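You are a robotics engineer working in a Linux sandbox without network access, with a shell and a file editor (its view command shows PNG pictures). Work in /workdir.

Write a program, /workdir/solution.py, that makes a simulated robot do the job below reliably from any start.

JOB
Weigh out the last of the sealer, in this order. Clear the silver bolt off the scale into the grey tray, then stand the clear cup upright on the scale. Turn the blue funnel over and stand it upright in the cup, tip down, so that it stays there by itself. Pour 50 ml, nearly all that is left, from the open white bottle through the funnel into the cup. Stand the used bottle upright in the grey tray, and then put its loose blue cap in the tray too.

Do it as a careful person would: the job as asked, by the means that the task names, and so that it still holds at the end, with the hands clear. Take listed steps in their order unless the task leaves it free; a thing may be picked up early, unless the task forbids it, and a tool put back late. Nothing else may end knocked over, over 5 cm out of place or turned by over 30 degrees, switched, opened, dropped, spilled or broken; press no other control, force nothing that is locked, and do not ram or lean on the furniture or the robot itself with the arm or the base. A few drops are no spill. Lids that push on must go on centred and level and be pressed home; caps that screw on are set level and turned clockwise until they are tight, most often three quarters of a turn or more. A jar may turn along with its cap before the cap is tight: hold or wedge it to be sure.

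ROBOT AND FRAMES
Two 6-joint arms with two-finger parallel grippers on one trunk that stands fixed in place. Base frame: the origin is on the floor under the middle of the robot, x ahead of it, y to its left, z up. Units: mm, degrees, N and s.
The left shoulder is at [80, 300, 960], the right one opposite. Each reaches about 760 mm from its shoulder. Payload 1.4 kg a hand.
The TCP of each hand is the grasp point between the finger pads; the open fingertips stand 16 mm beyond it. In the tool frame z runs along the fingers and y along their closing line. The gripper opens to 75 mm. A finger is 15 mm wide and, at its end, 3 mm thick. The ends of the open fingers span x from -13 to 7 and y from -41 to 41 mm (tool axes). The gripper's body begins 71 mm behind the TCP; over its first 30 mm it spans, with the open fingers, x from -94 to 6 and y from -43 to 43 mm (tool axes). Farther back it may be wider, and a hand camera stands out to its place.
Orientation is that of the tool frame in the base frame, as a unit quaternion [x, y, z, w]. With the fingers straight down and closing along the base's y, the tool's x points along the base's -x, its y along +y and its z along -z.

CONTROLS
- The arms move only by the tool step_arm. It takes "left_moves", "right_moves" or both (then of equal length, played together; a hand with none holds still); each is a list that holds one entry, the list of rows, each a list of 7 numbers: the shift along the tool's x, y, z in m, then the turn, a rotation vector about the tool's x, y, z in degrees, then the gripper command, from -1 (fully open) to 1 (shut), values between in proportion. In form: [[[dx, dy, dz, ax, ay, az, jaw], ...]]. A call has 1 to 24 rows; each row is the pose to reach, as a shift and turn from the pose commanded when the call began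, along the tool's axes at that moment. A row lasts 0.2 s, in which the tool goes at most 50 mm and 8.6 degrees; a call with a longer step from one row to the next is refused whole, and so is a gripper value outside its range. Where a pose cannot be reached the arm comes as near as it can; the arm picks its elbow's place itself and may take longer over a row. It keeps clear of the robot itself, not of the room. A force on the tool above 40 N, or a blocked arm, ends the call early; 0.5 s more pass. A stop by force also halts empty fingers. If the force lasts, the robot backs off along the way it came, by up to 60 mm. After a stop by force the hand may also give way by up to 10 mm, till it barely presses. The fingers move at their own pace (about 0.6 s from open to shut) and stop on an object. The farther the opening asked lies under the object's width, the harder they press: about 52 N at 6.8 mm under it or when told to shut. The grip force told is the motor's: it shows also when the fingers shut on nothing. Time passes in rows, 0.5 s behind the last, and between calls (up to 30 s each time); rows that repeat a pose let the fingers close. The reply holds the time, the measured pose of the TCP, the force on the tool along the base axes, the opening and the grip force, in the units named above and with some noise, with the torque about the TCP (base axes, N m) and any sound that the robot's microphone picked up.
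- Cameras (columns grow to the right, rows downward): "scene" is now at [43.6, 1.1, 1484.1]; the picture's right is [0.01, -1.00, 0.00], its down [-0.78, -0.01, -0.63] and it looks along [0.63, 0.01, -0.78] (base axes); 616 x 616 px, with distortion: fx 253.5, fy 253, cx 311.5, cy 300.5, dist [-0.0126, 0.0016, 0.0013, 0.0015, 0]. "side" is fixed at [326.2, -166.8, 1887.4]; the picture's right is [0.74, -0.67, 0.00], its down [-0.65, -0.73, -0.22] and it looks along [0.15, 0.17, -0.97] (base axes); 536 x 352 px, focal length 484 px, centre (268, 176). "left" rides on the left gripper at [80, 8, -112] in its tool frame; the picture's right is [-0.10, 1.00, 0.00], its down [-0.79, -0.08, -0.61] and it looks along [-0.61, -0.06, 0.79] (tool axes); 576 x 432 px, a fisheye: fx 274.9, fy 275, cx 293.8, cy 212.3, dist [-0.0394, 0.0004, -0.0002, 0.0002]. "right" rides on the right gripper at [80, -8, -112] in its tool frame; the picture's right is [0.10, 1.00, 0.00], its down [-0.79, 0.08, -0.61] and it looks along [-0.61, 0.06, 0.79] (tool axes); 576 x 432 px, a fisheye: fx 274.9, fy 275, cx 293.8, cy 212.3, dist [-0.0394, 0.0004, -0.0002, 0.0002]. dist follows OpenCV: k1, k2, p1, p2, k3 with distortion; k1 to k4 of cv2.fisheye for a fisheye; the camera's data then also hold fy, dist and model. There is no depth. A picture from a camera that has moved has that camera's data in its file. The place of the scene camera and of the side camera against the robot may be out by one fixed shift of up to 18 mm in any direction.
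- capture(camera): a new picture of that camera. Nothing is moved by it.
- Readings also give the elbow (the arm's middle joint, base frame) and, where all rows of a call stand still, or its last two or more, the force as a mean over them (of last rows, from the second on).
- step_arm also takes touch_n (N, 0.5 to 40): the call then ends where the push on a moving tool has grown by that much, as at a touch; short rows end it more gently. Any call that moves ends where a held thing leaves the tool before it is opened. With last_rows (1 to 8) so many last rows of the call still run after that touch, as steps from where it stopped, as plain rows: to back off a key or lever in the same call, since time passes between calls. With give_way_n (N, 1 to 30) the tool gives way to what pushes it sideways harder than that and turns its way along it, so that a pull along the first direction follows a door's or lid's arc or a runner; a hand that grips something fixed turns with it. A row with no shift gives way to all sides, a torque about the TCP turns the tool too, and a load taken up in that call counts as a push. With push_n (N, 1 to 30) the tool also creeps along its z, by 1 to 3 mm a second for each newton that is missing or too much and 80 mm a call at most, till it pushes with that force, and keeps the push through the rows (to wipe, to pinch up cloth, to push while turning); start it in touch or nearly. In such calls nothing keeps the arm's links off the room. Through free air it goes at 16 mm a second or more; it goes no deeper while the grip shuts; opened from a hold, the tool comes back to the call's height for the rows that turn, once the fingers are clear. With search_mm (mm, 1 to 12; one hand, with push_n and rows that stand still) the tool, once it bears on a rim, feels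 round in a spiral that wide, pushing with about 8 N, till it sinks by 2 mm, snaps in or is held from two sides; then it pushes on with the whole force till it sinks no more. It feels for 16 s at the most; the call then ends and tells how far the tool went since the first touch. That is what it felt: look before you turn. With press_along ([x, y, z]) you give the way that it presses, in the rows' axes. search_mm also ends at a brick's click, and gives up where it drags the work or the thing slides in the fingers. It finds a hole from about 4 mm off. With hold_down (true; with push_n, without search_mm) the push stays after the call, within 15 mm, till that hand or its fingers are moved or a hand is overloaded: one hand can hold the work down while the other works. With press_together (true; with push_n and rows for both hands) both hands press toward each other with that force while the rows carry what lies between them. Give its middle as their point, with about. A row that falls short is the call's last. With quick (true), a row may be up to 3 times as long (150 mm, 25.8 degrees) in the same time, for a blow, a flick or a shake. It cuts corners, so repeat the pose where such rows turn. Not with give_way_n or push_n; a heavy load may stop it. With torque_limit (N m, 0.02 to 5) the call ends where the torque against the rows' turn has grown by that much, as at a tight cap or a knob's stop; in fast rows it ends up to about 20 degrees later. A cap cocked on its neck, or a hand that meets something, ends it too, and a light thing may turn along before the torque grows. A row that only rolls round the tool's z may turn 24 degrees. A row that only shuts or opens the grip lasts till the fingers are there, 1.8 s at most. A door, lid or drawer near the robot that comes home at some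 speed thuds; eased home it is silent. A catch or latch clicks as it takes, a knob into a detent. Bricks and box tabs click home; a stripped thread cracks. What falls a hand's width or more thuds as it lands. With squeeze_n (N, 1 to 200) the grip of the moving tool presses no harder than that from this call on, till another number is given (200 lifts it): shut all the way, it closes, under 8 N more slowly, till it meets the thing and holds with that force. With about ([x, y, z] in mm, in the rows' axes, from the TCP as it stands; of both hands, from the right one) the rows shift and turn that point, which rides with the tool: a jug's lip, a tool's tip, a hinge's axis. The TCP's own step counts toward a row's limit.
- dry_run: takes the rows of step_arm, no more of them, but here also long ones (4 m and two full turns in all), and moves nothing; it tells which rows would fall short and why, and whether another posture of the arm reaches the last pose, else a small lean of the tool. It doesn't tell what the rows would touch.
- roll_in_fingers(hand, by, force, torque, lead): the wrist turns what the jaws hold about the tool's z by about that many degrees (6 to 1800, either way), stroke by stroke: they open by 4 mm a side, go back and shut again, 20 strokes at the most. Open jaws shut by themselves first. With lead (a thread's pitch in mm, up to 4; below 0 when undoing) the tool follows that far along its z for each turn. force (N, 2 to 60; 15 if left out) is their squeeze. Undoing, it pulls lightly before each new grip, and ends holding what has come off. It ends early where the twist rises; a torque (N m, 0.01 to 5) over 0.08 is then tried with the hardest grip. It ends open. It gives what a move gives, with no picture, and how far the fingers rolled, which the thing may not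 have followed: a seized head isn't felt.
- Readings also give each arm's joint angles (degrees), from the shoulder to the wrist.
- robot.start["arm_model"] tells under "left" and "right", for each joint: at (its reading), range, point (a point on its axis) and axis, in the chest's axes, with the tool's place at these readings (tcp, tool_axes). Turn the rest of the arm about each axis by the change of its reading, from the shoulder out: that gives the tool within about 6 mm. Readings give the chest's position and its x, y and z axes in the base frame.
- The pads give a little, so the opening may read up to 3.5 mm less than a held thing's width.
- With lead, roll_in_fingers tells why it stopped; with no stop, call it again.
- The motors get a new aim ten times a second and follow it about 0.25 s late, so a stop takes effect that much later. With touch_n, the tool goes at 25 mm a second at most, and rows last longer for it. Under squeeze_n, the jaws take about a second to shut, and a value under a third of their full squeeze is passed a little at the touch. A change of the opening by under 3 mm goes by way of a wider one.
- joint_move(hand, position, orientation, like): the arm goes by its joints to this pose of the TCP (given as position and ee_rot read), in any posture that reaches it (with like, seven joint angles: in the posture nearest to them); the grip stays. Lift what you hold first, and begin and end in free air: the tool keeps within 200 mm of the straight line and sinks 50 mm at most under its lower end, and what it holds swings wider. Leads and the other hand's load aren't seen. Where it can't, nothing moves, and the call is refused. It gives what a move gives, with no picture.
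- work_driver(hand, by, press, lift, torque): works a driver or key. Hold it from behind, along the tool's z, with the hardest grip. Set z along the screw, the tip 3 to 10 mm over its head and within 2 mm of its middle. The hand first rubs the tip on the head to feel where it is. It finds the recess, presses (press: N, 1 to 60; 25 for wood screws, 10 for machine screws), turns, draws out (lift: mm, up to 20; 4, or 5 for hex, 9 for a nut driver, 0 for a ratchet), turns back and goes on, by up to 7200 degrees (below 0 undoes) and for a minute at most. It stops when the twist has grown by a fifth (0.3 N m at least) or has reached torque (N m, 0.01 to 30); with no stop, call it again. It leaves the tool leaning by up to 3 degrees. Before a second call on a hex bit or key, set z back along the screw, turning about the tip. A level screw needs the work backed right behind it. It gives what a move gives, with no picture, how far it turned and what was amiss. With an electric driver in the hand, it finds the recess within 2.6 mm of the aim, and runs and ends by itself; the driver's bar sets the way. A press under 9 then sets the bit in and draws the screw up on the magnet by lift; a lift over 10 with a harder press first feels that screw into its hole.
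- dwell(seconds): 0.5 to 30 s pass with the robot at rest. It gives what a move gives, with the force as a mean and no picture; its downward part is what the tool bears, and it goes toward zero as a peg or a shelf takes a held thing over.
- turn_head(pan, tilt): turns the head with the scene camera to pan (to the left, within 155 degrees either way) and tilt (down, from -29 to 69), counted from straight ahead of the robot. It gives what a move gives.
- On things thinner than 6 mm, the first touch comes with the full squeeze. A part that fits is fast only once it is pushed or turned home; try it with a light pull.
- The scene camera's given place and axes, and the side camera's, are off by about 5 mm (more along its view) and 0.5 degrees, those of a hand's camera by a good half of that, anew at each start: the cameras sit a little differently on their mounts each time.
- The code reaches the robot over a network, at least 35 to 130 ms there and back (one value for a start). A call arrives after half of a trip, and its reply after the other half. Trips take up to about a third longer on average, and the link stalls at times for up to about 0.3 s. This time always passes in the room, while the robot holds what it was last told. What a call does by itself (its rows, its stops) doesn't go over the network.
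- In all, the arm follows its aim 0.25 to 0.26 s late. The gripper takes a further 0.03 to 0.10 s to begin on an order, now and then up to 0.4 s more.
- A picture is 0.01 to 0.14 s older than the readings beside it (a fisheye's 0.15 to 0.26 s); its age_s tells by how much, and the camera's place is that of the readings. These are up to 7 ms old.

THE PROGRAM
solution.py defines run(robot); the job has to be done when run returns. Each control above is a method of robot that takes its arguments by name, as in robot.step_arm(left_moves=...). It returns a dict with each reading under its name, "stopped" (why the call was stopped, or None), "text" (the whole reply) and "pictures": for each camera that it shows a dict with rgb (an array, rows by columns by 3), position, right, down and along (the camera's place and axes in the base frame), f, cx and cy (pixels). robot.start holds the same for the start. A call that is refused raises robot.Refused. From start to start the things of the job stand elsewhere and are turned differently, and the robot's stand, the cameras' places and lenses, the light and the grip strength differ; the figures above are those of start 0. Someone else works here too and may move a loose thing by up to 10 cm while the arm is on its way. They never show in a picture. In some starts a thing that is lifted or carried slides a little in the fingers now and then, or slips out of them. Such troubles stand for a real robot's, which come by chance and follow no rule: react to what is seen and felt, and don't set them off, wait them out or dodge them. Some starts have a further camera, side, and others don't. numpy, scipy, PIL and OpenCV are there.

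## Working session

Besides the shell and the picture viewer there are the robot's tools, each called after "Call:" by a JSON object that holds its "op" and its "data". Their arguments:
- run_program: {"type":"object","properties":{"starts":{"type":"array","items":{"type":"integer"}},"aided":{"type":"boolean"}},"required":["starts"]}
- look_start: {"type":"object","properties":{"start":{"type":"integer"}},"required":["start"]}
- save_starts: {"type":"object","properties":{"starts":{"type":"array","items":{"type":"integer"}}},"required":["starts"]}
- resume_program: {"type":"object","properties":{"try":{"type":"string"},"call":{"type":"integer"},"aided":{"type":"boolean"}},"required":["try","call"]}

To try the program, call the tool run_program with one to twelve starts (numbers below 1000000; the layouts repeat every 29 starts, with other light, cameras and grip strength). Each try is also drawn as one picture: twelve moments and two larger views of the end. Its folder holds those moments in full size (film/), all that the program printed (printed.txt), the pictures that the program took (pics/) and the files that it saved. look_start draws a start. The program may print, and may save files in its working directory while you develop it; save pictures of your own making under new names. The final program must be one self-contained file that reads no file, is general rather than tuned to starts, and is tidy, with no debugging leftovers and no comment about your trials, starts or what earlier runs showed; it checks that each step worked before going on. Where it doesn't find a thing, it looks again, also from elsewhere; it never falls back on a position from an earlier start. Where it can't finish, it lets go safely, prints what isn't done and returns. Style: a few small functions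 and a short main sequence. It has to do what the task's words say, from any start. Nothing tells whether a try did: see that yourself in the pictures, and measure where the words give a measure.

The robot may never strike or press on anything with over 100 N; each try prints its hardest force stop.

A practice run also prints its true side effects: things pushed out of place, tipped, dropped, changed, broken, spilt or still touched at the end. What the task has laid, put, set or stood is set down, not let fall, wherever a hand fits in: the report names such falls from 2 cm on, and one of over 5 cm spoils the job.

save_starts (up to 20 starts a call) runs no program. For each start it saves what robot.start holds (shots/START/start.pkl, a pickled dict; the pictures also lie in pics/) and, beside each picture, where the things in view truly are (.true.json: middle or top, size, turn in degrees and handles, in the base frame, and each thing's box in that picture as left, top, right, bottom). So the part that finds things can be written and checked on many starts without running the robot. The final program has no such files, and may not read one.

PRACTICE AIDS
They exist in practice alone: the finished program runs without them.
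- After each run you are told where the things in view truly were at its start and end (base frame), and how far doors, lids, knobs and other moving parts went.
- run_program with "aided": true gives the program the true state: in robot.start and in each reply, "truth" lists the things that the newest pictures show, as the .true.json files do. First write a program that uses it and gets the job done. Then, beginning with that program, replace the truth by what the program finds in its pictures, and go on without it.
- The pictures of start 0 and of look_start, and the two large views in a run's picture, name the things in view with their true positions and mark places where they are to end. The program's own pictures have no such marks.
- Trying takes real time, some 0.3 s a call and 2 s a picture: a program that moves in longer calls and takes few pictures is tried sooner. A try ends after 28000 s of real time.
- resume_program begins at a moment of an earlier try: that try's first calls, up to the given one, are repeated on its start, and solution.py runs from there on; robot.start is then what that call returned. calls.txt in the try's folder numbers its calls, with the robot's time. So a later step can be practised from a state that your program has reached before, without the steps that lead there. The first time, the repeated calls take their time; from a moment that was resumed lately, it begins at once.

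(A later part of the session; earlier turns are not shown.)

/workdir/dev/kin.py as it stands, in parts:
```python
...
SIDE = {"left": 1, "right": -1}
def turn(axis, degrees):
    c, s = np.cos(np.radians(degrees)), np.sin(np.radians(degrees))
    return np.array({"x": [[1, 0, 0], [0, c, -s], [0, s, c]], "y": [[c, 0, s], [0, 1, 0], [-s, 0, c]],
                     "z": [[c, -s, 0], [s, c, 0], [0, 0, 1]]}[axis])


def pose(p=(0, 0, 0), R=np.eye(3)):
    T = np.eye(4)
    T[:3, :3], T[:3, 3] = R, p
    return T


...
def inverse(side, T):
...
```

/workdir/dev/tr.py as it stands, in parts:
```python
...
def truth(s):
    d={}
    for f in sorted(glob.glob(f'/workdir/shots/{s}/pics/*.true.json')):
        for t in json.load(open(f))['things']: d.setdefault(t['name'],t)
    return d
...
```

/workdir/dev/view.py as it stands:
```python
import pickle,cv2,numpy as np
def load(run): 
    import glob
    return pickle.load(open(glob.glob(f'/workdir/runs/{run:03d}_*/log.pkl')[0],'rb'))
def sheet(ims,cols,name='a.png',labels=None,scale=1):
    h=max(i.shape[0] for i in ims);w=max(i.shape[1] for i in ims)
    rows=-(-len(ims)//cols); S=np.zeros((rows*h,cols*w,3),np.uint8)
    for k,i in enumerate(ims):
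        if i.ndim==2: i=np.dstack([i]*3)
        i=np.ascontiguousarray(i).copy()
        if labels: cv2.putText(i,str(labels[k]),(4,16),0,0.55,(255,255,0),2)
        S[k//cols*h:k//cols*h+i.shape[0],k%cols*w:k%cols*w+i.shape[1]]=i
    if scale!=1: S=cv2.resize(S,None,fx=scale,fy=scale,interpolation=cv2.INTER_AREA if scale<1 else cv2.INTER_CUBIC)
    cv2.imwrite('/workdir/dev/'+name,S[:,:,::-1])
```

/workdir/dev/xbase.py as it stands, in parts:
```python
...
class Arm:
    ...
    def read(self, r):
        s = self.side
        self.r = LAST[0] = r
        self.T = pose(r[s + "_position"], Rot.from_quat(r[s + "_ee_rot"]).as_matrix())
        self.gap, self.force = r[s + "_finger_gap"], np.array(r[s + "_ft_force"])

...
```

View /workdir/dev/a.png

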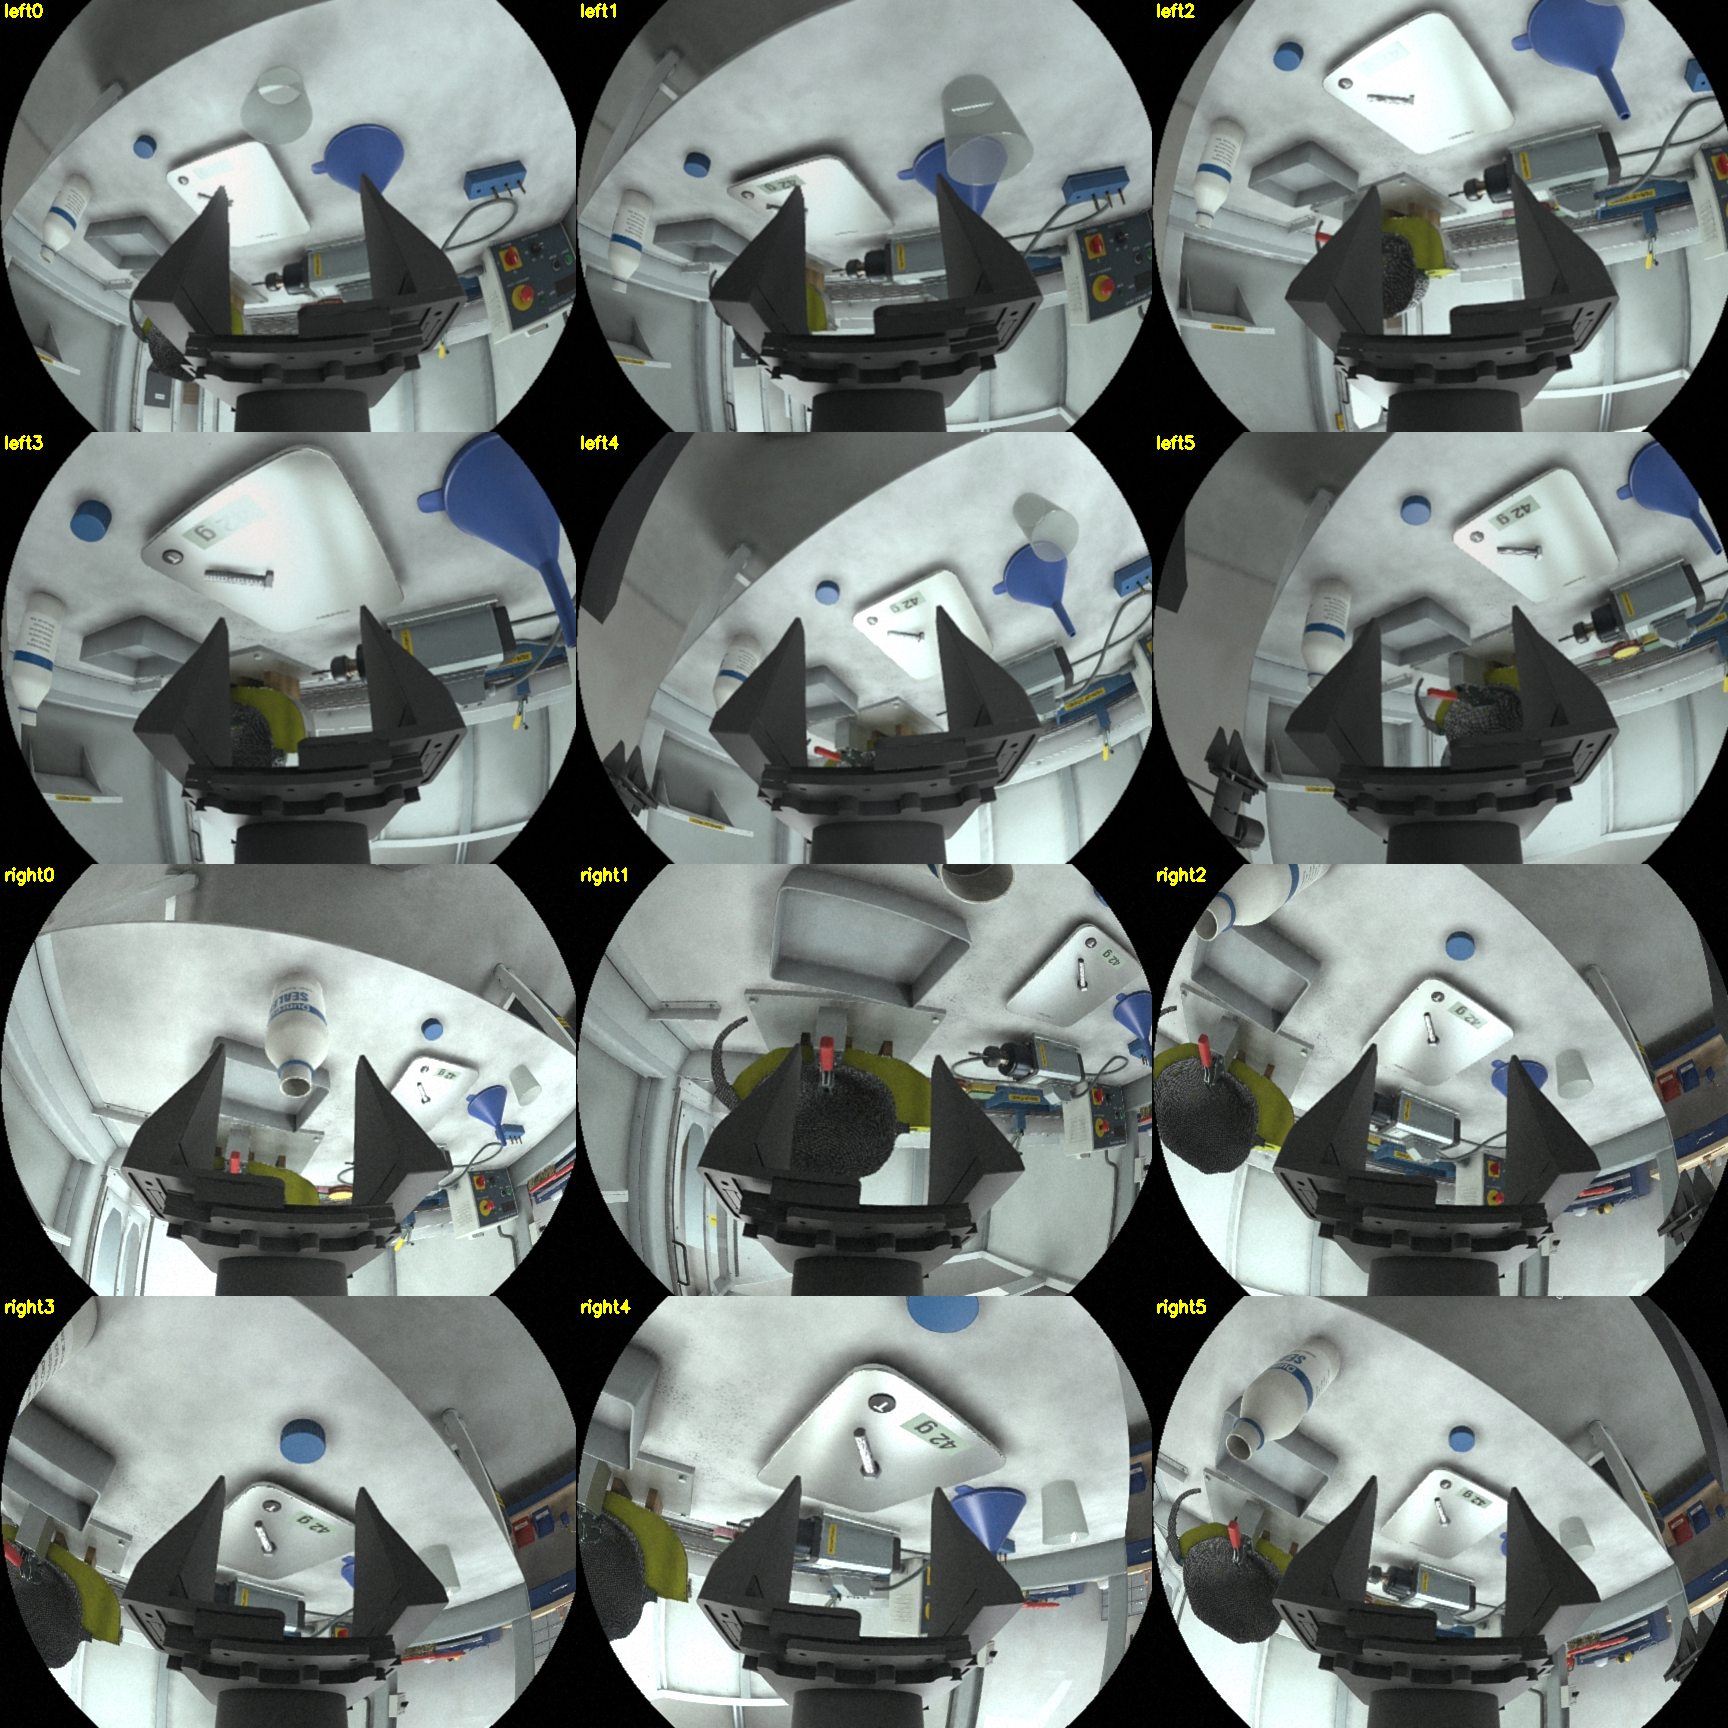

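```bash
cd /workdir/dev; python3 -c "
from view import *
L=load(4)
g=lambda t,c:[x for x in L if x[0]==t and x[1]==c][0][2]['pictures'][c]['rgb']
z=lambda im,x,y:cv2.resize(im[y:y+216,x:x+288],None,fx=2,fy=2,interpolation=cv2.INTER_CUBIC)
gam=lambda im:(255*(im/255)**0.6).astype(np.uint8)
sheet([gam(i) for i in [g('mutual0','right')[::-1,::-1],g('mutual1','right')[::-1,::-1],g('mutual2','left')[::-1,::-1],z(g('mutual0','scene'),160,150),z(g('mutual1','scene'),160,150),z(g('park','scene'),160,190)]],3)
"
```

```text
(no output)
```

View /workdir/dev/a.png

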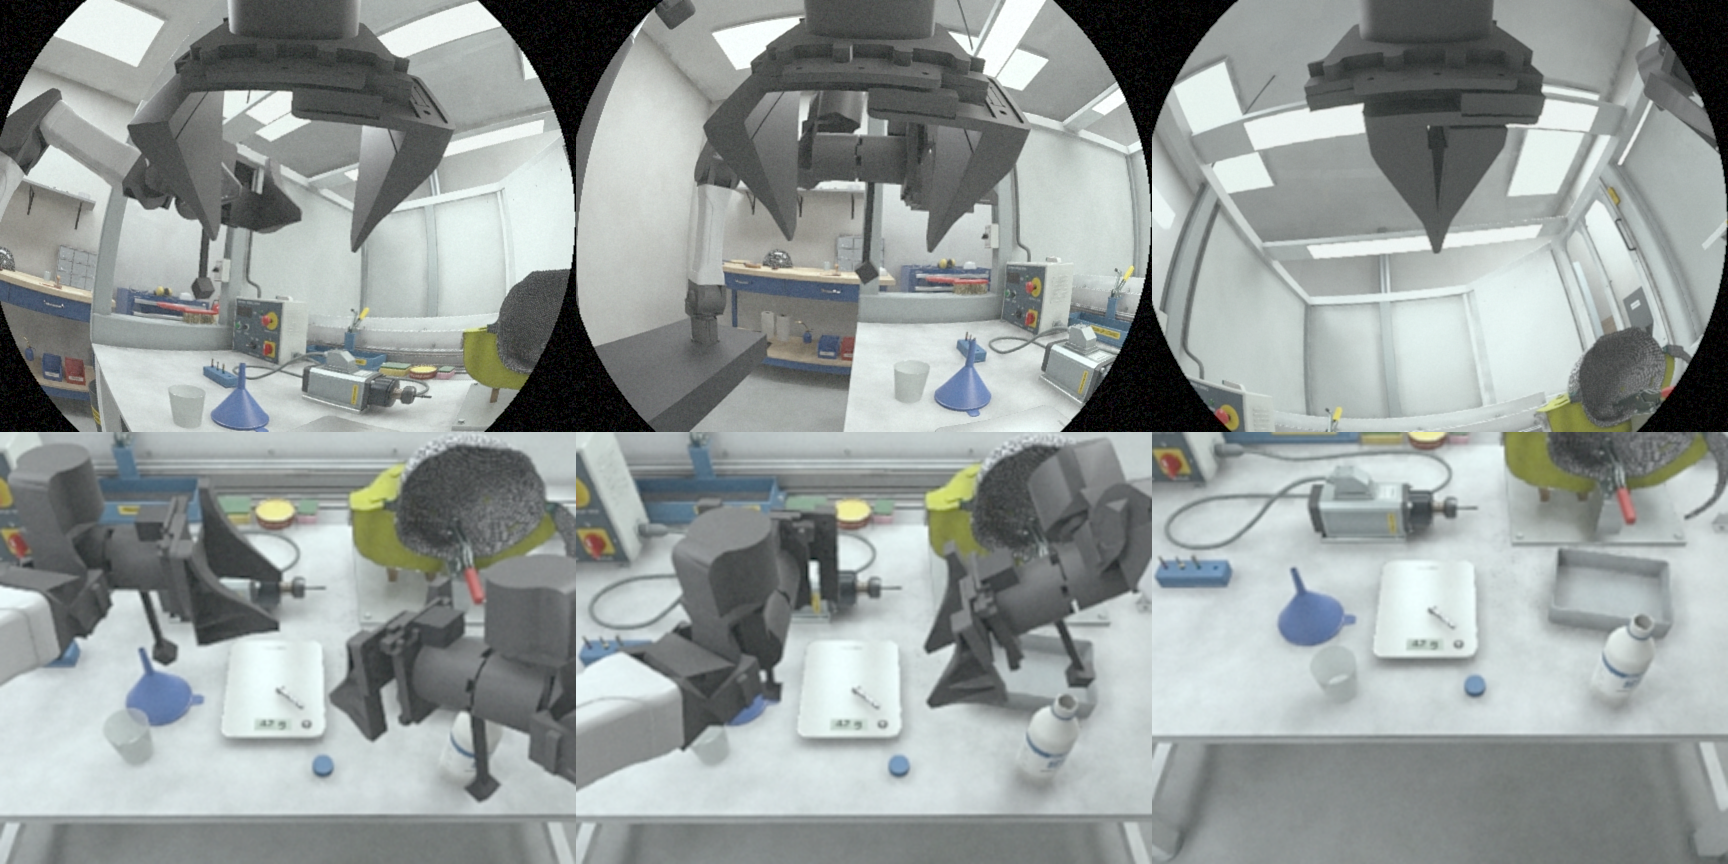

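```bash
cd /workdir/dev; python3 -c "
from view import *
L=load(4)
g=lambda t,c:[x for x in L if x[0]==t and x[1]==c][0][2]['pictures'][c]['rgb']
def z(im,x,y,w): return cv2.resize(cv2.getRectSubPix(im,(w,w),(x,y))[::-1,::-1],(440,440),interpolation=cv2.INTER_CUBIC)
sheet([z(g('left3','left'),480,110,230),z(g('mutual1','right'),576-387,432-375,100),z(g('left1','left'),410,130,140),z(g('right4','right'),485,215,110),z(g('right5','right'),130,105,160),z(g('left3','left'),50,225,160),z(g('right4','right'),300,130,150),z(g('right1','right'),295,90,220)],4)
"
```

```text
(no output)
```

View /workdir/dev/a.png

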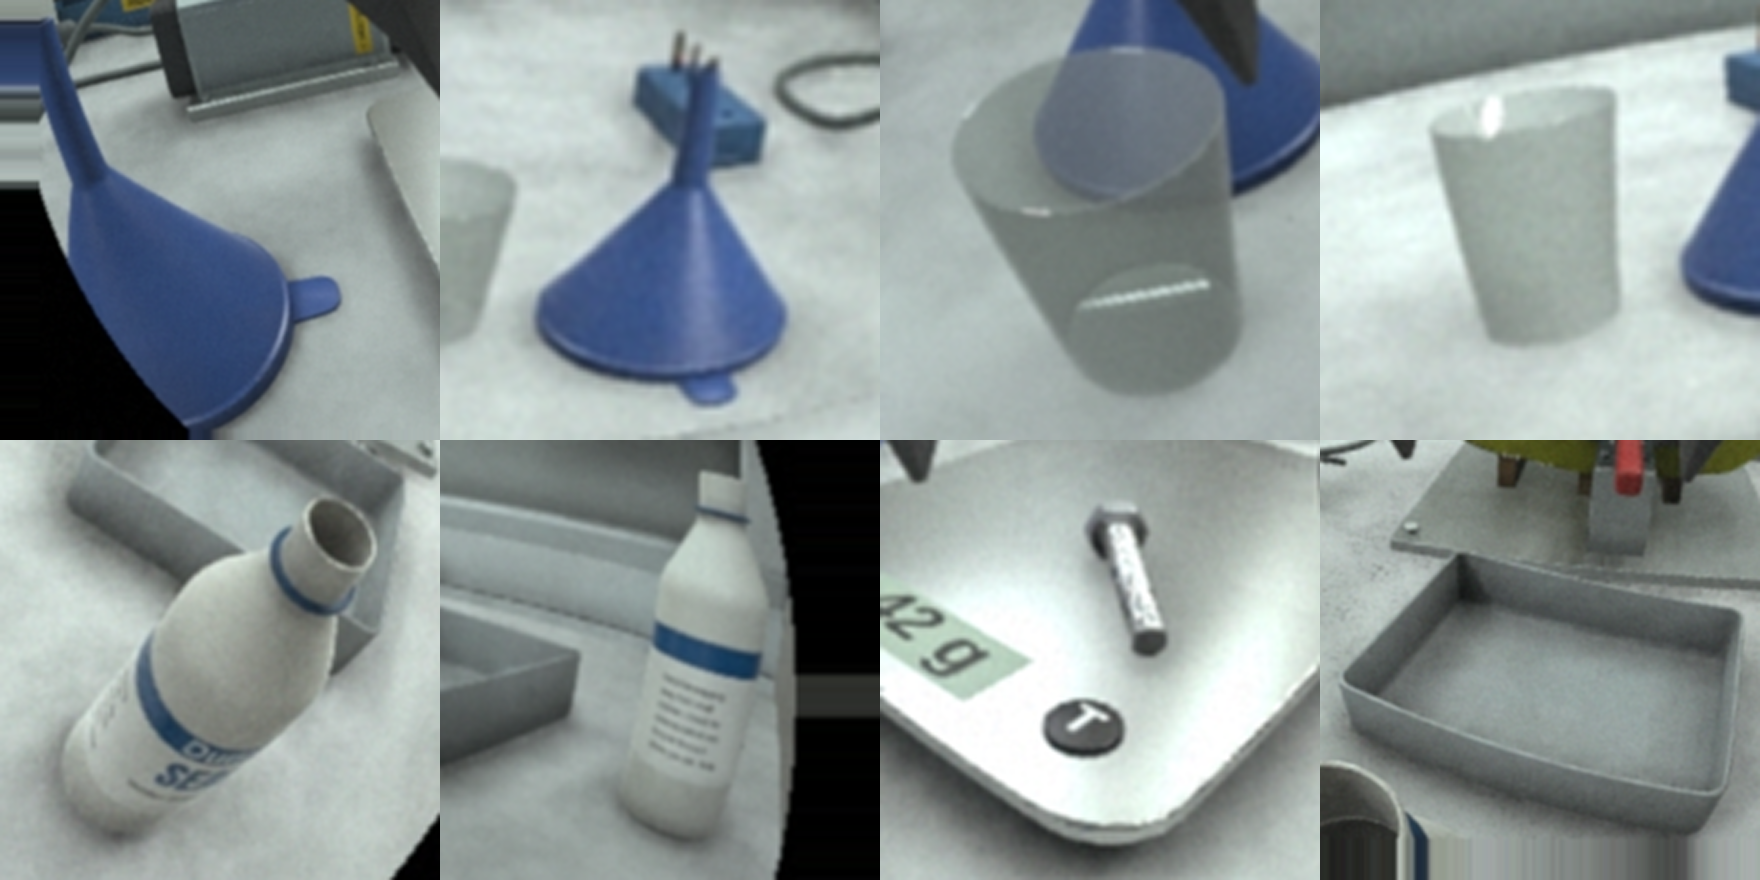

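```bash
cd /workdir/dev; cat > v0.py <<'E'
from kin import *
import cv2
from scipy.ndimage import map_coordinates
from scipy.optimize import least_squares

def put(T, P): return np.asarray(P, float) @ T[:3, :3].T + T[:3, 3]
def nudge(T, d):
    return pose(T[:3, 3] + d[:3], Rot.from_rotvec(d[3:], degrees=True).as_matrix() @ T[:3, :3])

class View:
    def __init__(self, p):
        self.p = p
        self.T = pose(p["position"], Rot.from_matrix(np.array([p["right"], p["down"], p["along"]]).T).as_matrix())
        rgb = np.log(cv2.GaussianBlur(p["rgb"].astype(np.float32), (0, 0), 0.7) + 20)
        self.img = rgb
    def pixels(self, P, T=None):
        T = self.T if T is None else T
        p = self.p; d = p.get("dist", np.zeros(5))
        x, y, z = np.moveaxis((P - T[:3, 3]) @ T[:3, :3], -1, 0)
        if p.get("model") == "fisheye":
            r = np.hypot(x, y) + 1e-9; t = np.arctan2(r, z)
            k = t * np.polyval([*d[::-1], 1], np.minimum(t * t, 3)) / r
            x, y = x * k, y * k
        else:
            x, y = x / z, y / z; r = x * x + y * y; k = 1 + d[0] * r + d[1] * r * r + d[4] * r ** 3
            x, y = x * k + 2 * d[2] * x * y + d[3] * (r + 2 * x * x), y * k + d[2] * (r + 2 * y * y) + 2 * d[3] * x * y
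        return np.stack([p["cx"] + p["f"] * x, p["cy"] + p.get("fy", p["f"]) * y], -1)
    def sample(self, uv):
        return cv2.remap(self.img, uv.astype(np.float32), None, cv2.INTER_LINEAR, borderMode=cv2.BORDER_REPLICATE)

def lathe(profile, marks, eye, step=5):
    P, D = [], []
    pr = np.array(profile, float)
    rho, phi = np.hypot(*eye[:2]), np.arctan2(eye[1], eye[0])
    def facing(i, a):
        (r0, h0), (r1, h1) = pr[i], pr[i + 1]
        return (h1 - h0) * (rho * np.cos(a - phi) - r0) - (r1 - r0) * (eye[2] - h0) > 0
    def ring(r, h, a):
        P.append(np.c_[r * np.cos(a), r * np.sin(a), h + 0 * a]); D.append(np.c_[-np.sin(a), np.cos(a), 0 * a])
    for i in range(len(pr) - 1):
        (r0, h0), (r1, h1) = pr[i], pr[i + 1]
        if i:
            a = np.linspace(0, 2 * np.pi, int(max(12, 6.3 * r0 / step)), endpoint=False)
            u, v = pr[i] - pr[i - 1], pr[i + 1] - pr[i]
            if u[0] * v[1] - u[1] * v[0] > 0: ring(r0, h0, a[facing(i - 1, a) != facing(i, a)])
        if h1 != h0:
            c = (r0 + (r1 - r0) * (eye[2] - h0) / (h1 - h0)) / rho
            if abs(c) < 1:
                n = int(np.hypot(r1 - r0, h1 - h0) / step) + 1
                t = (np.arange(n) + 0.5) / n
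                for a in phi + np.arccos(c) * np.array([1, -1]):
                    A, B = np.array([r0 * np.cos(a), r0 * np.sin(a), h0]), np.array([r1 * np.cos(a), r1 * np.sin(a), h1])
                    P.append(A + t[:, None] * (B - A)); D.append(np.tile((B - A) / np.linalg.norm(B - A), (n, 1)))
    for r, h, full in marks:
        a = np.linspace(0, 2 * np.pi, int(max(12, 6.3 * r / step)), endpoint=False)
        ring(r, h, a if full else a[rho * np.cos(a - phi) > r])
    return np.vstack(P), np.vstack(D)

def rrect(w, l, r, h, c=(0, 0), step=6):
    pts = []
    for k, (sx, sy) in enumerate([(1, 1), (-1, 1), (-1, -1), (1, -1)]):
        a = np.radians(90 * k + np.linspace(0, 90, 7))
        pts.append(np.c_[sx * (w / 2 - r) + r * np.cos(a), sy * (l / 2 - r) + r * np.sin(a)])
    pts = np.vstack(pts + [pts[0][:1]]) + c
    s = np.r_[0, np.cumsum(np.linalg.norm(np.diff(pts, axis=0), axis=1))]
    t = np.arange(step / 2, s[-1] - 1, step)
    f = lambda t: np.c_[np.interp(t, s, pts[:, 0]), np.interp(t, s, pts[:, 1]), h + 0 * t]
    return f(t), f(t + .5) - f(t - .5)
def cat(*a): return tuple(np.vstack(x) for x in zip(*a))
PROF = {
 "funnel": ([(0, 0), (57.5, 0), (57.5, 6), (7.5, 70), (5, 125), (0, 125)], []),
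 "lid": ([(0, 0), (17, 0), (17, 16), (0, 16)], []),
 "mixing cup": ([(0, 0), (26, 0), (33, 70), (0, 70)], []),
 "laminate sealer bottle": ([(0, 0), (30, 0), (33, 4), (33, 116), (15, 148), (15, 168), (0, 168)], [(33, 82, 0), (33, 95, 0)]),
}
def edges(name, eye):
    if name in PROF: return lathe(*PROF[name], eye)
    if name == "kitchen scale": return cat(rrect(170, 220, 18, 18), rrect(18, 18, 9, 20, (55, -86), 4))
    if name == "scrap tray": return rrect(200, 150, 8, 45)
def tpose(t): return pose([*t["centre"][:2], t["foot_top_z"][0]], turn("z", t["yaw"])) @ pose([-10 * (t["name"] == "funnel") * FOFF, 0, 0])
FOFF = 0
def world_edges(things, eye):
    out = []
    for n, T in things.items():
        P, D = edges(n, put(np.linalg.inv(T), eye)); out.append((put(T, P), D @ T[:3, :3].T))
    return cat(*out)
def profiles(v, P, D, W, T=None):
    uv = v.pixels(P, T); t = v.pixels(P + D, T) - uv
    n = np.c_[t[:, 1], -t[:, 0]] / (np.linalg.norm(t, axis=1, keepdims=True) + 1e-9)
    s = np.arange(-W - .5, W + .6, .5)
    c = v.sample(uv[:, None] + s[None, :, None] * n[:, None])
    g = np.linalg.norm(c[:, 2:] - c[:, :-2], axis=2)
    h, w = v.img.shape[:2]
    ok = (uv[:, 0] > 3) & (uv[:, 0] < w - 4) & (uv[:, 1] > 3) & (uv[:, 1] < h - 4) & (np.hypot(uv[:, 0] - v.p["cx"], uv[:, 1] - v.p["cy"]) < 280)
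    return uv, n, s[1:-1], g * ok[:, None]
def match(s, g, sigma):
    peak = (g[:, 1:-1] > g[:, :-2]) & (g[:, 1:-1] >= g[:, 2:])
    sc = peak * g[:, 1:-1] ** 2 / (g[:, 1:-1] ** 2 + 0.06 ** 2) * np.exp(-.5 * (s[1:-1] / sigma) ** 2)
    k = sc.argmax(1); i = np.arange(len(g))
    a, b, c = g[i, k], g[i, k + 1], g[i, k + 2]
    return s[k + 1] + .25 * np.clip((a - c) / (a - 2 * b + c - 1e-9), -1, 1), sc[i, k]
def fitcam(v, things, T, mask=None, sig=(8, 6, 4, 3, 2, 2, 1.5, 1.5, 1, 1)):
    for sigma in sig:
        P, D = world_edges(things, T[:3, 3])
        uv, n, s, g = profiles(v, P, D, np.ceil(2.5 * sigma), T)
        r, w = match(s, g, sigma)
        if mask is not None: w = w * (map_coordinates(mask, (uv + r[:, None] * n).T[::-1], order=0) == 0)
        J = np.stack([((v.pixels(P, nudge(T, .1 * e)) - uv) * n).sum(1) / .1 for e in np.eye(6)], 1)
        d = np.linalg.solve(J.T @ (w[:, None] * J) + np.diag([.05] * 3 + [.1] * 3) * sigma ** 2, J.T @ (w * r))
        T = nudge(T, d)
    return T, w.sum()
def draw(v, P, T=None, k=2):
    im = cv2.resize(v.p["rgb"], None, fx=k, fy=k, interpolation=cv2.INTER_CUBIC)
    for u in (v.pixels(P, T) + .5) * k - .5:
        if np.abs(u).max() < 5000: cv2.circle(im, tuple(np.round(u).astype(int)), 1, (255, 0, 0), -1)
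    return im
E
cat > c1.py <<'E'
from v0 import *; from view import *; from tr import *
np.set_printoptions(precision=1,suppress=True,linewidth=200)
L=load(4)
masks={c:cv2.dilate((np.max([x[2]['pictures'][c]['rgb'].max(2) for x in L if x[1]==c],0)<110).astype(np.uint8),np.ones((7,7))) for c in SIDE}
pickle.dump(masks,open('masks.pkl','wb'))
tt=truth(0); ims=[]; out={}
for tag,c,r,rd in L:
    for t in r['truth']: tt[t['name']]=t
    if 'mut' in tag or (c=='scene' and tag!='park'): continue
    th={n:tpose(tt[n]) for n in [*PROF,'kitchen scale','scrap tray']}
    v=View(r['pictures'][c])
    T,w=max((fitcam(v,th,v.T@pose(R=turn('x',a)@turn('y',b)),masks.get(c)) for a in(-4,0,4) for b in (-4,0,4)),key=lambda x:x[1])
    out[tag]=(c,v,T,th)
    if c in SIDE:
        H=pose(rd[c+'_position'],Rot.from_quat(rd[c+'_ee_rot']).as_matrix())
        Ht=T@np.linalg.inv(v.T)@H
        print(tag,round(w),'tcp err',Ht[:3,3]-H[:3,3],'rot base',Rot.from_matrix(Ht[:3,:3]@H[:3,:3].T).as_rotvec(degrees=True),'rot tool',Rot.from_matrix(H[:3,:3].T@Ht[:3,:3]).as_rotvec(degrees=True),inverse(c,H))
    else: print(tag,w,T[:3,3]-v.T[:3,3],Rot.from_matrix(T[:3,:3]@v.T[:3,:3].T).as_rotvec(degrees=True))
pickle.dump(out,open('fit4.pkl','wb'))
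sheet([draw(v,world_edges(th,T[:3,3])[0],T)[:600] for c,v,T,th in [out[k] for k in ('left1','left3','right4','right5')]],2,scale=.8)
E
python3 c1.py
```

```text
park 408.6325314919475 [-2.8 11.   1.4] [-0.7 -1.1 -0.5]
left0 336 tcp err [-2.1  4.7 -4.8] rot base [-2.   1.2 -0.6] rot tool [ 2.3  0.6 -0. ] [-14.4  22.7  71.5  70.6  -0.1   0.2]
left1 314 tcp err [-3.   4.9 -3.9] rot base [-1.2  1.1 -0.9] rot tool [1.7 0.8 0.1] [-16.2  11.7 108.1  30.9  -0.7  -1. ]
left2 275 tcp err [-5.4 -5.4 -6.4] rot base [-0.5  0.5 -0.6] rot tool [0.9 0.2 0.1] [-20.8  26.9  70.   47.9   1.8   2.9]
left3 234 tcp err [ 2.7  1.8 -8.7] rot base [-1.2  1.5 -1.8] rot tool [2.4 0.9 0.5] [-23.5  40.5  70.9  33.7   1.    1.3]
left4 283 tcp err [-3.6  6.8 -3.5] rot base [-1.1  1.6 -0.5] rot tool [1.8 0.9 0.1] [-31.9  21.4  70.   74.4  -0.2  -2. ]
left5 262 tcp err [-2.1  6.5 -1.3] rot base [ 0.4  1.3 -1. ] rot tool [1.  1.3 0.6] [-35.5  23.4  73.3  53.3   1.6   3.2]
right0 312 tcp err [-8.4  1.2  0.9] rot base [-0.8  0.2 -1.6] rot tool [1.1 0.3 1.5] [ 6.8 12.4 78.4 78.9 -0.3 -1.1]
right1 190 tcp err [-4.8  4.8 -1. ] rot base [-0.1  1.4 -1.3] rot tool [0.7 1.4 1. ] [ 3.6 28.8 65.2 51.1 -0.7 -1.2]
right2 297 tcp err [-6.7 -3.1 -2.6] rot base [-1.2  0.3 -1.6] rot tool [1.3 0.9 1.2] [32.6 31.3 54.8 73.6 -0.7 -2.4]
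right3 169 tcp err [-2.2 -3.  -5.3] rot base [-1.   0.3 -1.1] rot tool [1.  0.8 0.8] [33.5 34.3 81.3 43.8 -0.6 -1.5]
right4 175 tcp err [-2.3 -0.4 -5.6] rot base [-1.   1.2 -0.6] rot tool [0.5 1.6 0.4] [31.  45.4 65.2 34.6 -2.1 -3. ]
right5 317 tcp err [-7. -2. -1.] rot base [-1.3  0.3 -1.6] rot tool [1.4 0.9 1.3] [31.8 20.7 71.6 73.4  0.2  1.6]
```

View /workdir/dev/a.png

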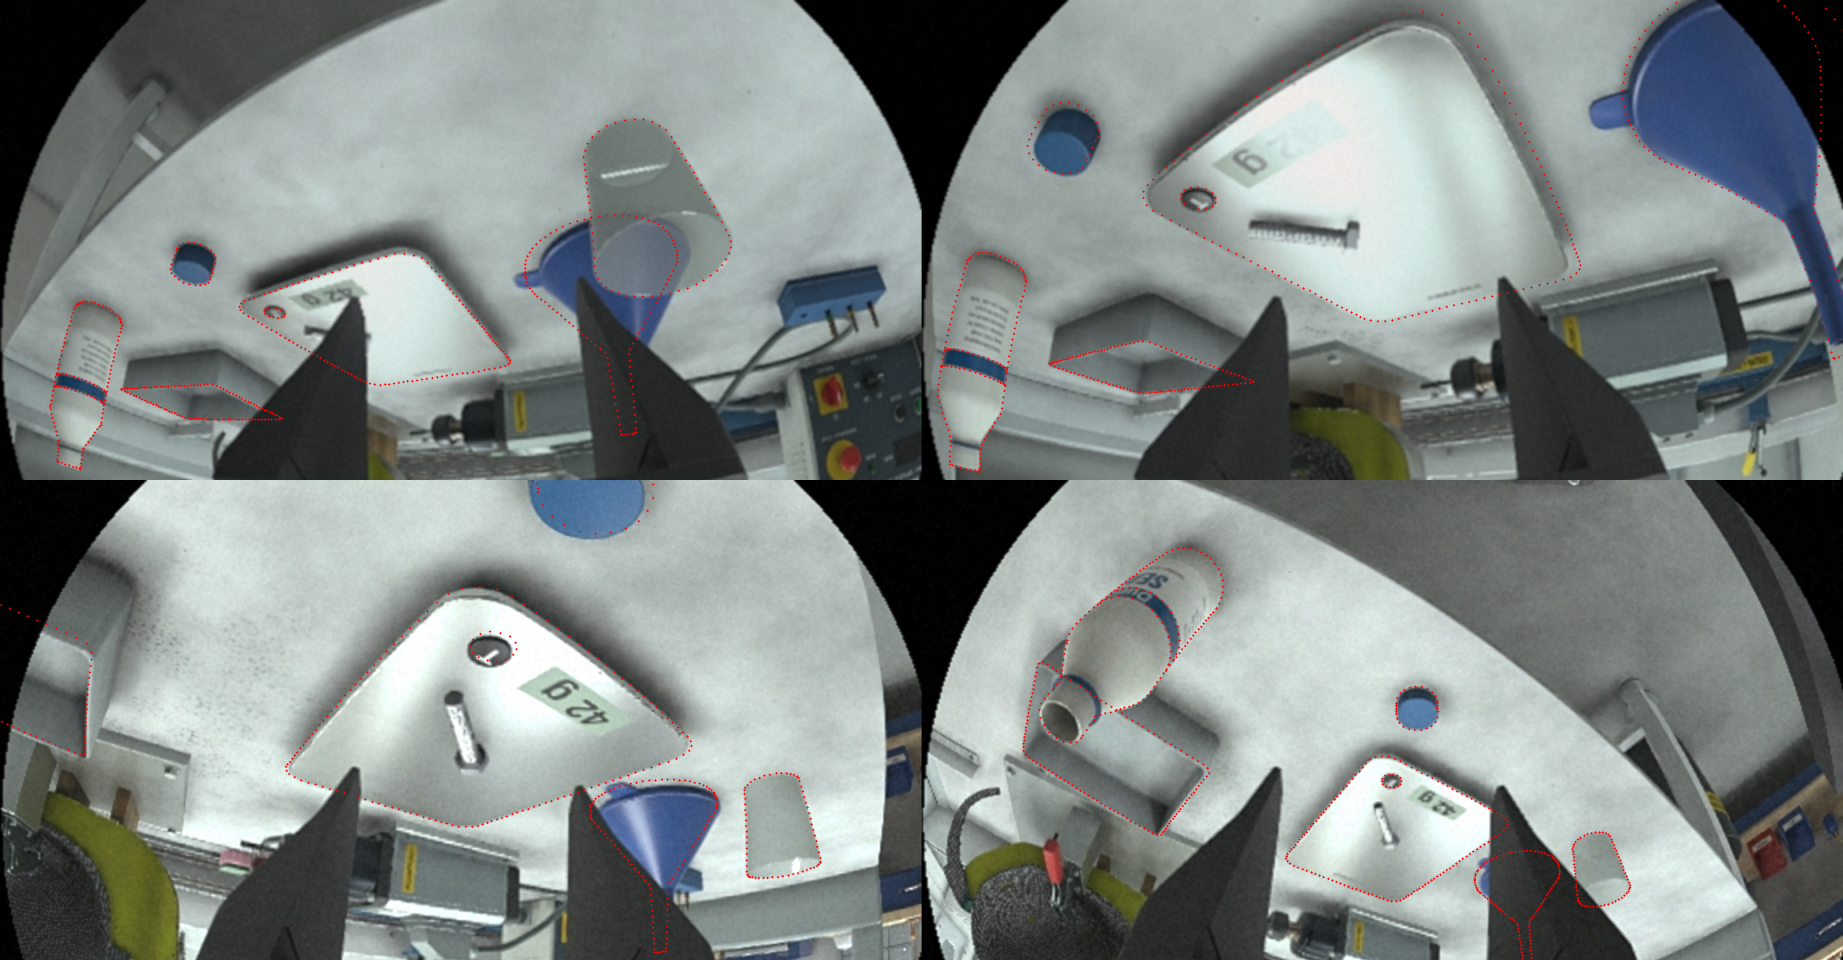

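```bash
cd /workdir/dev; cat > c2.py <<'E'
import v0
from v0 import *; from view import *; from tr import *
np.set_printoptions(precision=1,suppress=True,linewidth=200)
out=pickle.load(open('fit4.pkl','rb')); masks=pickle.load(open('masks.pkl','rb')); L=load(4)
par=dict(fo=-10,fr=56,fh=6,fr2=7.5,fh2=70,fr3=5,fh3=125,lr=16.5,lh=16,c0=26,c1=33,ch=70,cx=0,br=32.5,bh=116,bn=15,bh2=148,b1=82,b2=95,bt=168,bm=13,sw=168,sl=218,sr=18,tb=8,tbx=55,tby=-86,dw=62,dl=24,dx=0,dy=-86,tw=199,tl=149,tr=8)
def E(name,eye,p):
    if name=='funnel':
        P,D=lathe([(0,0),(p['fr'],0),(p['fr'],p['fh']),(p['fr2'],p['fh2']),(p['fr3'],p['fh3']),(0,p['fh3'])],[],eye-[p['fo'],0,0]); return P+[p['fo'],0,0],D
    if name=='lid': return lathe([(0,0),(p['lr'],0),(p['lr'],p['lh']),(0,p['lh'])],[],eye,4)
    if name=='mixing cup': 
        P,D=lathe([(0,0),(p['c0'],0),(p['c1'],p['ch']),(0,p['ch'])],[],eye); return P+[p['cx'],0,0],D
    if 'bottle' in name: return lathe([(0,0),(p['br']-3,0),(p['br'],4),(p['br'],p['bh']),(p['bn'],p['bh2']),(p['bn'],p['bt']),(0,p['bt'])],[(p['br'],p['b1'],0),(p['br'],p['b2'],0),(p['bm'],p['bt'],1)],eye)
    if 'scale' in name: return cat(rrect(p['sw'],p['sl'],p['sr'],18),rrect(2*p['tb'],2*p['tb'],p['tb']-.01,20,(p['tbx'],p['tby']),4),rrect(p['dw'],p['dl'],1,18,(p['dx'],p['dy'])))
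    return rrect(p['tw'],p['tl'],p['tr'],45)
from scipy.spatial import cKDTree
keys=list(par); tags=[t for t in out if t!='park']; Ts={t:out[t][2] for t in tags}
def W(t,p):
    v0.edges=lambda n,e:E(n,e,p); return world_edges(out[t][3],Ts[t][:3,3])
for sigma in (5,5,4,4,3,3,2,2,2,1.5,1.5,1.5,1,1,1,1):
    A=np.zeros((len(keys)+6*len(tags),)*2); b=np.zeros(len(A)); tot=0
    for k,t in enumerate(tags):
        c,v,_,th=out[t]; T=Ts[t]
        P,D=W(t,par); uv,n,s,g=profiles(v,P,D,np.ceil(2.5*sigma),T); r,w=match(s,g,sigma)
        w=w*(map_coordinates(masks[c],(uv+r[:,None]*n).T[::-1],order=0)==0); tot+=w.sum()
        J=np.zeros((len(P),len(A)))
        for j,e in enumerate(np.eye(6)): J[:,len(keys)+6*k+j]=((v.pixels(P,nudge(T,.1*e))-uv)*n).sum(1)/.1
        for j,key in enumerate(keys):
            P2,_=W(t,{**par,key:par[key]+.01}); d,i=cKDTree(P2).query(P)
            J[:,j]=((v.pixels(P2[i],T)-uv)*n).sum(1)/.01*(d<.05)
        A+=J.T@(w[:,None]*J); b+=J.T@(w*r)
    d=np.linalg.solve(A+np.diag([.5]*len(keys)+[.05]*(6*len(tags)))*sigma**2,b)
    for j,key in enumerate(keys): par[key]+=d[j]
    for k,t in enumerate(tags): Ts[t]=nudge(Ts[t],d[len(keys)+6*k:][:6])
print(tot,{k:round(float(x),1) for k,x in par.items()})
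for tag,c,r,rd in L:
    if tag in Ts and c in SIDE:
        v=out[tag][1];T=Ts[tag]
        H=pose(rd[c+'_position'],Rot.from_quat(rd[c+'_ee_rot']).as_matrix()); Ht=T@np.linalg.inv(v.T)@H
        print(tag,'tcp err',Ht[:3,3]-H[:3,3],(Ht[:3,3]-H[:3,3])@H[:3,:3],'rot base',Rot.from_matrix(Ht[:3,:3]@H[:3,:3].T).as_rotvec(degrees=True),'rot tool',Rot.from_matrix(H[:3,:3].T@Ht[:3,:3]).as_rotvec(degrees=True),inverse(c,H))
sheet([draw(out[k][1],W(k,par)[0],Ts[k])[:600] for k in ('left1','left3','right4','right5')],2,scale=.8)
pickle.dump(Ts,open('Ts4.pkl','wb'))
E
python3 c2.py
```

```text
4147.872581330962 {'fo': -11.1, 'fr': 56.8, 'fh': 6.2, 'fr2': 8.0, 'fh2': 71.2, 'fr3': 5.0, 'fh3': 124.3, 'lr': 16.4, 'lh': 15.8, 'c0': 25.5, 'c1': 33.9, 'ch': 70.1, 'cx': -0.3, 'br': 32.9, 'bh': 116.9, 'bn': 14.5, 'bh2': 149.2, 'b1': 83.6, 'b2': 95.0, 'bt': 169.7, 'bm': 12.0, 'sw': 169.2, 'sl': 219.2, 'sr': 20.3, 'tb': 8.9, 'tbx': 55.1, 'tby': -86.1, 'dw': 59.1, 'dl': 22.3, 'dx': -0.2, 'dy': -85.5, 'tw': 194.4, 'tl': 147.0, 'tr': 8.2}
left0 tcp err [-3.7  4.7  0.2] [ 4.5  3.6 -1.4] rot base [-1.5  1.4 -0.3] rot tool [ 1.9  0.9 -0.2] [-14.4  22.7  71.5  70.6  -0.1   0.2]
left1 tcp err [-2.9  5.  -2.9] [5.1 4.1 0.5] rot base [-1.2  1.3 -0.9] rot tool [1.7 1.  0.1] [-16.2  11.7 108.1  30.9  -0.7  -1. ]
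left2 tcp err [-3.8  6.1 -3. ] [ 6.6  4.  -1. ] rot base [-0.7  1.3 -0.8] rot tool [ 1.4  1.  -0. ] [-20.8  26.9  70.   47.9   1.8   2.9]
left3 tcp err [-2.3  8.1 -4.2] [7.  6.3 0.3] rot base [-0.7  1.5 -1. ] rot tool [1.6 1.1 0.1] [-23.5  40.5  70.9  33.7   1.    1.3]
left4 tcp err [-3.7  5.8 -2. ] [6.4 3.2 0.5] rot base [-0.9  1.7 -0.4] rot tool [ 1.7  1.1 -0. ] [-31.9  21.4  70.   74.4  -0.2  -2. ]
left5 tcp err [-2.7  7.1 -4. ] [7.7 3.8 0.1] rot base [-0.3  1.4 -0.7] rot tool [1.3 0.9 0.1] [-35.5  23.4  73.3  53.3   1.6   3.2]
right0 tcp err [-6.8  0.2  0.5] [ 6.5  1.2 -1.7] rot base [-0.6  0.4 -1.4] rot tool [0.8 0.5 1.3] [ 6.8 12.4 78.4 78.9 -0.3 -1.1]
right1 tcp err [-4.1  4.6 -1.9] [ 4.1  4.9 -0.6] rot base [-0.1  1.6 -1.3] rot tool [0.7 1.6 1.1] [ 3.6 28.8 65.2 51.1 -0.7 -1.2]
right2 tcp err [-5.9 -4.  -2.3] [ 7.5  0.1 -0.3] rot base [-1.   0.5 -1.3] rot tool [1. 1. 1.] [32.6 31.3 54.8 73.6 -0.7 -2.4]
right3 tcp err [-4.3 -4.5 -3.8] [ 7.  -1.2  1.4] rot base [-1.1  0.4 -1.4] rot tool [1.1 0.9 1. ] [33.5 34.3 81.3 43.8 -0.6 -1.5]
right4 tcp err [-5.9 -1.5 -6.2] [8.3 2.1 1.8] rot base [-0.8  0.8 -1.1] rot tool [0.8 1.2 0.8] [31.  45.4 65.2 34.6 -2.1 -3. ]
right5 tcp err [-6.1 -3.3 -1.3] [ 7.   0.2 -0.4] rot base [-1.2  0.4 -1.3] rot tool [1.1 0.9 1.1] [31.8 20.7 71.6 73.4  0.2  1.6]
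```

View /workdir/dev/a.png

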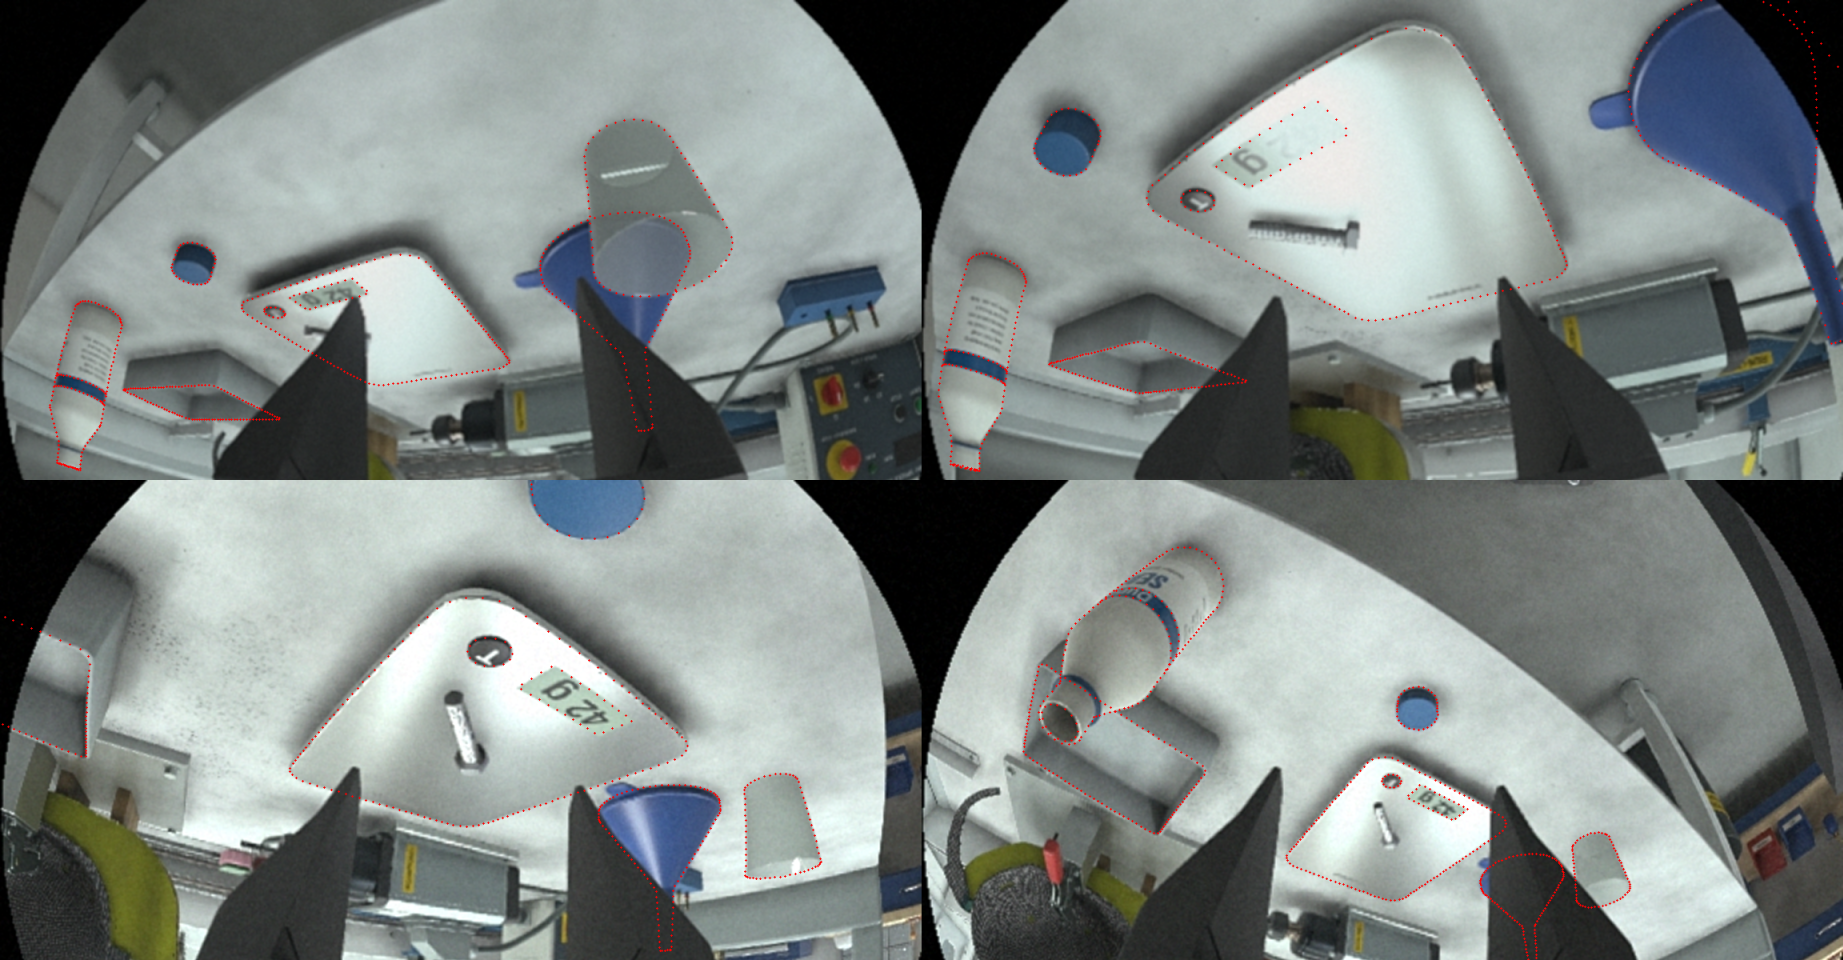

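```bash
cd /workdir/dev; cat > c3.py <<'E'
from v0 import *; from view import *; from tr import *
import PIL; from PIL import Image, ImageDraw, ImageFont
print(PIL.__version__)
out=pickle.load(open('fit4.pkl','rb')); Ts=pickle.load(open('Ts4.pkl','rb')); L=load(4)
ims=[]
for t in ('right4','right3'):
    c,v,_,th=out[t]
    x,y=np.meshgrid(np.arange(-35,35,.125),np.arange(-70,-102,-.125))
    P=put(th['kitchen scale'],np.stack([x,y,18+0*x],-1))
    ims.append(cv2.remap(v.p['rgb'],v.pixels(P,Ts[t]).astype(np.float32),None,cv2.INTER_CUBIC))
im=Image.new('RGB',(560,256),(170,200,170)); ImageDraw.Draw(im).text((280,128),'42 g',font=ImageFont.load_default(150),fill=0,anchor='mm',stroke_width=2); ims.append(np.array(im))
g=lambda t,c:[x for x in L if x[0]==t and x[1]==c][0][2]['pictures'][c]['rgb']
gam=lambda im:(255*(im/255)**0.55).astype(np.uint8)
def z(im):
    im=cv2.resize(gam(im[160:400,110:490]),None,fx=2.2,fy=2.2,interpolation=cv2.INTER_CUBIC)
    for u in range(120,490,20):
        for w in range(160,400,20):
            cv2.circle(im,(int((u-110+.5)*2.2),int((w-160+.5)*2.2)),2 if u%100==0 or w%100==0 else 1,(255,0,0),-1)
    return im
a=np.hstack(ims); b=np.hstack([z(g('mutual1','left')),z(g('mutual2','left'))])
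cv2.imwrite('a.png',np.vstack([a[:,:b.shape[1]],b])[:,:,::-1])
E
python3 c3.py
```

```text
12.3.0
```

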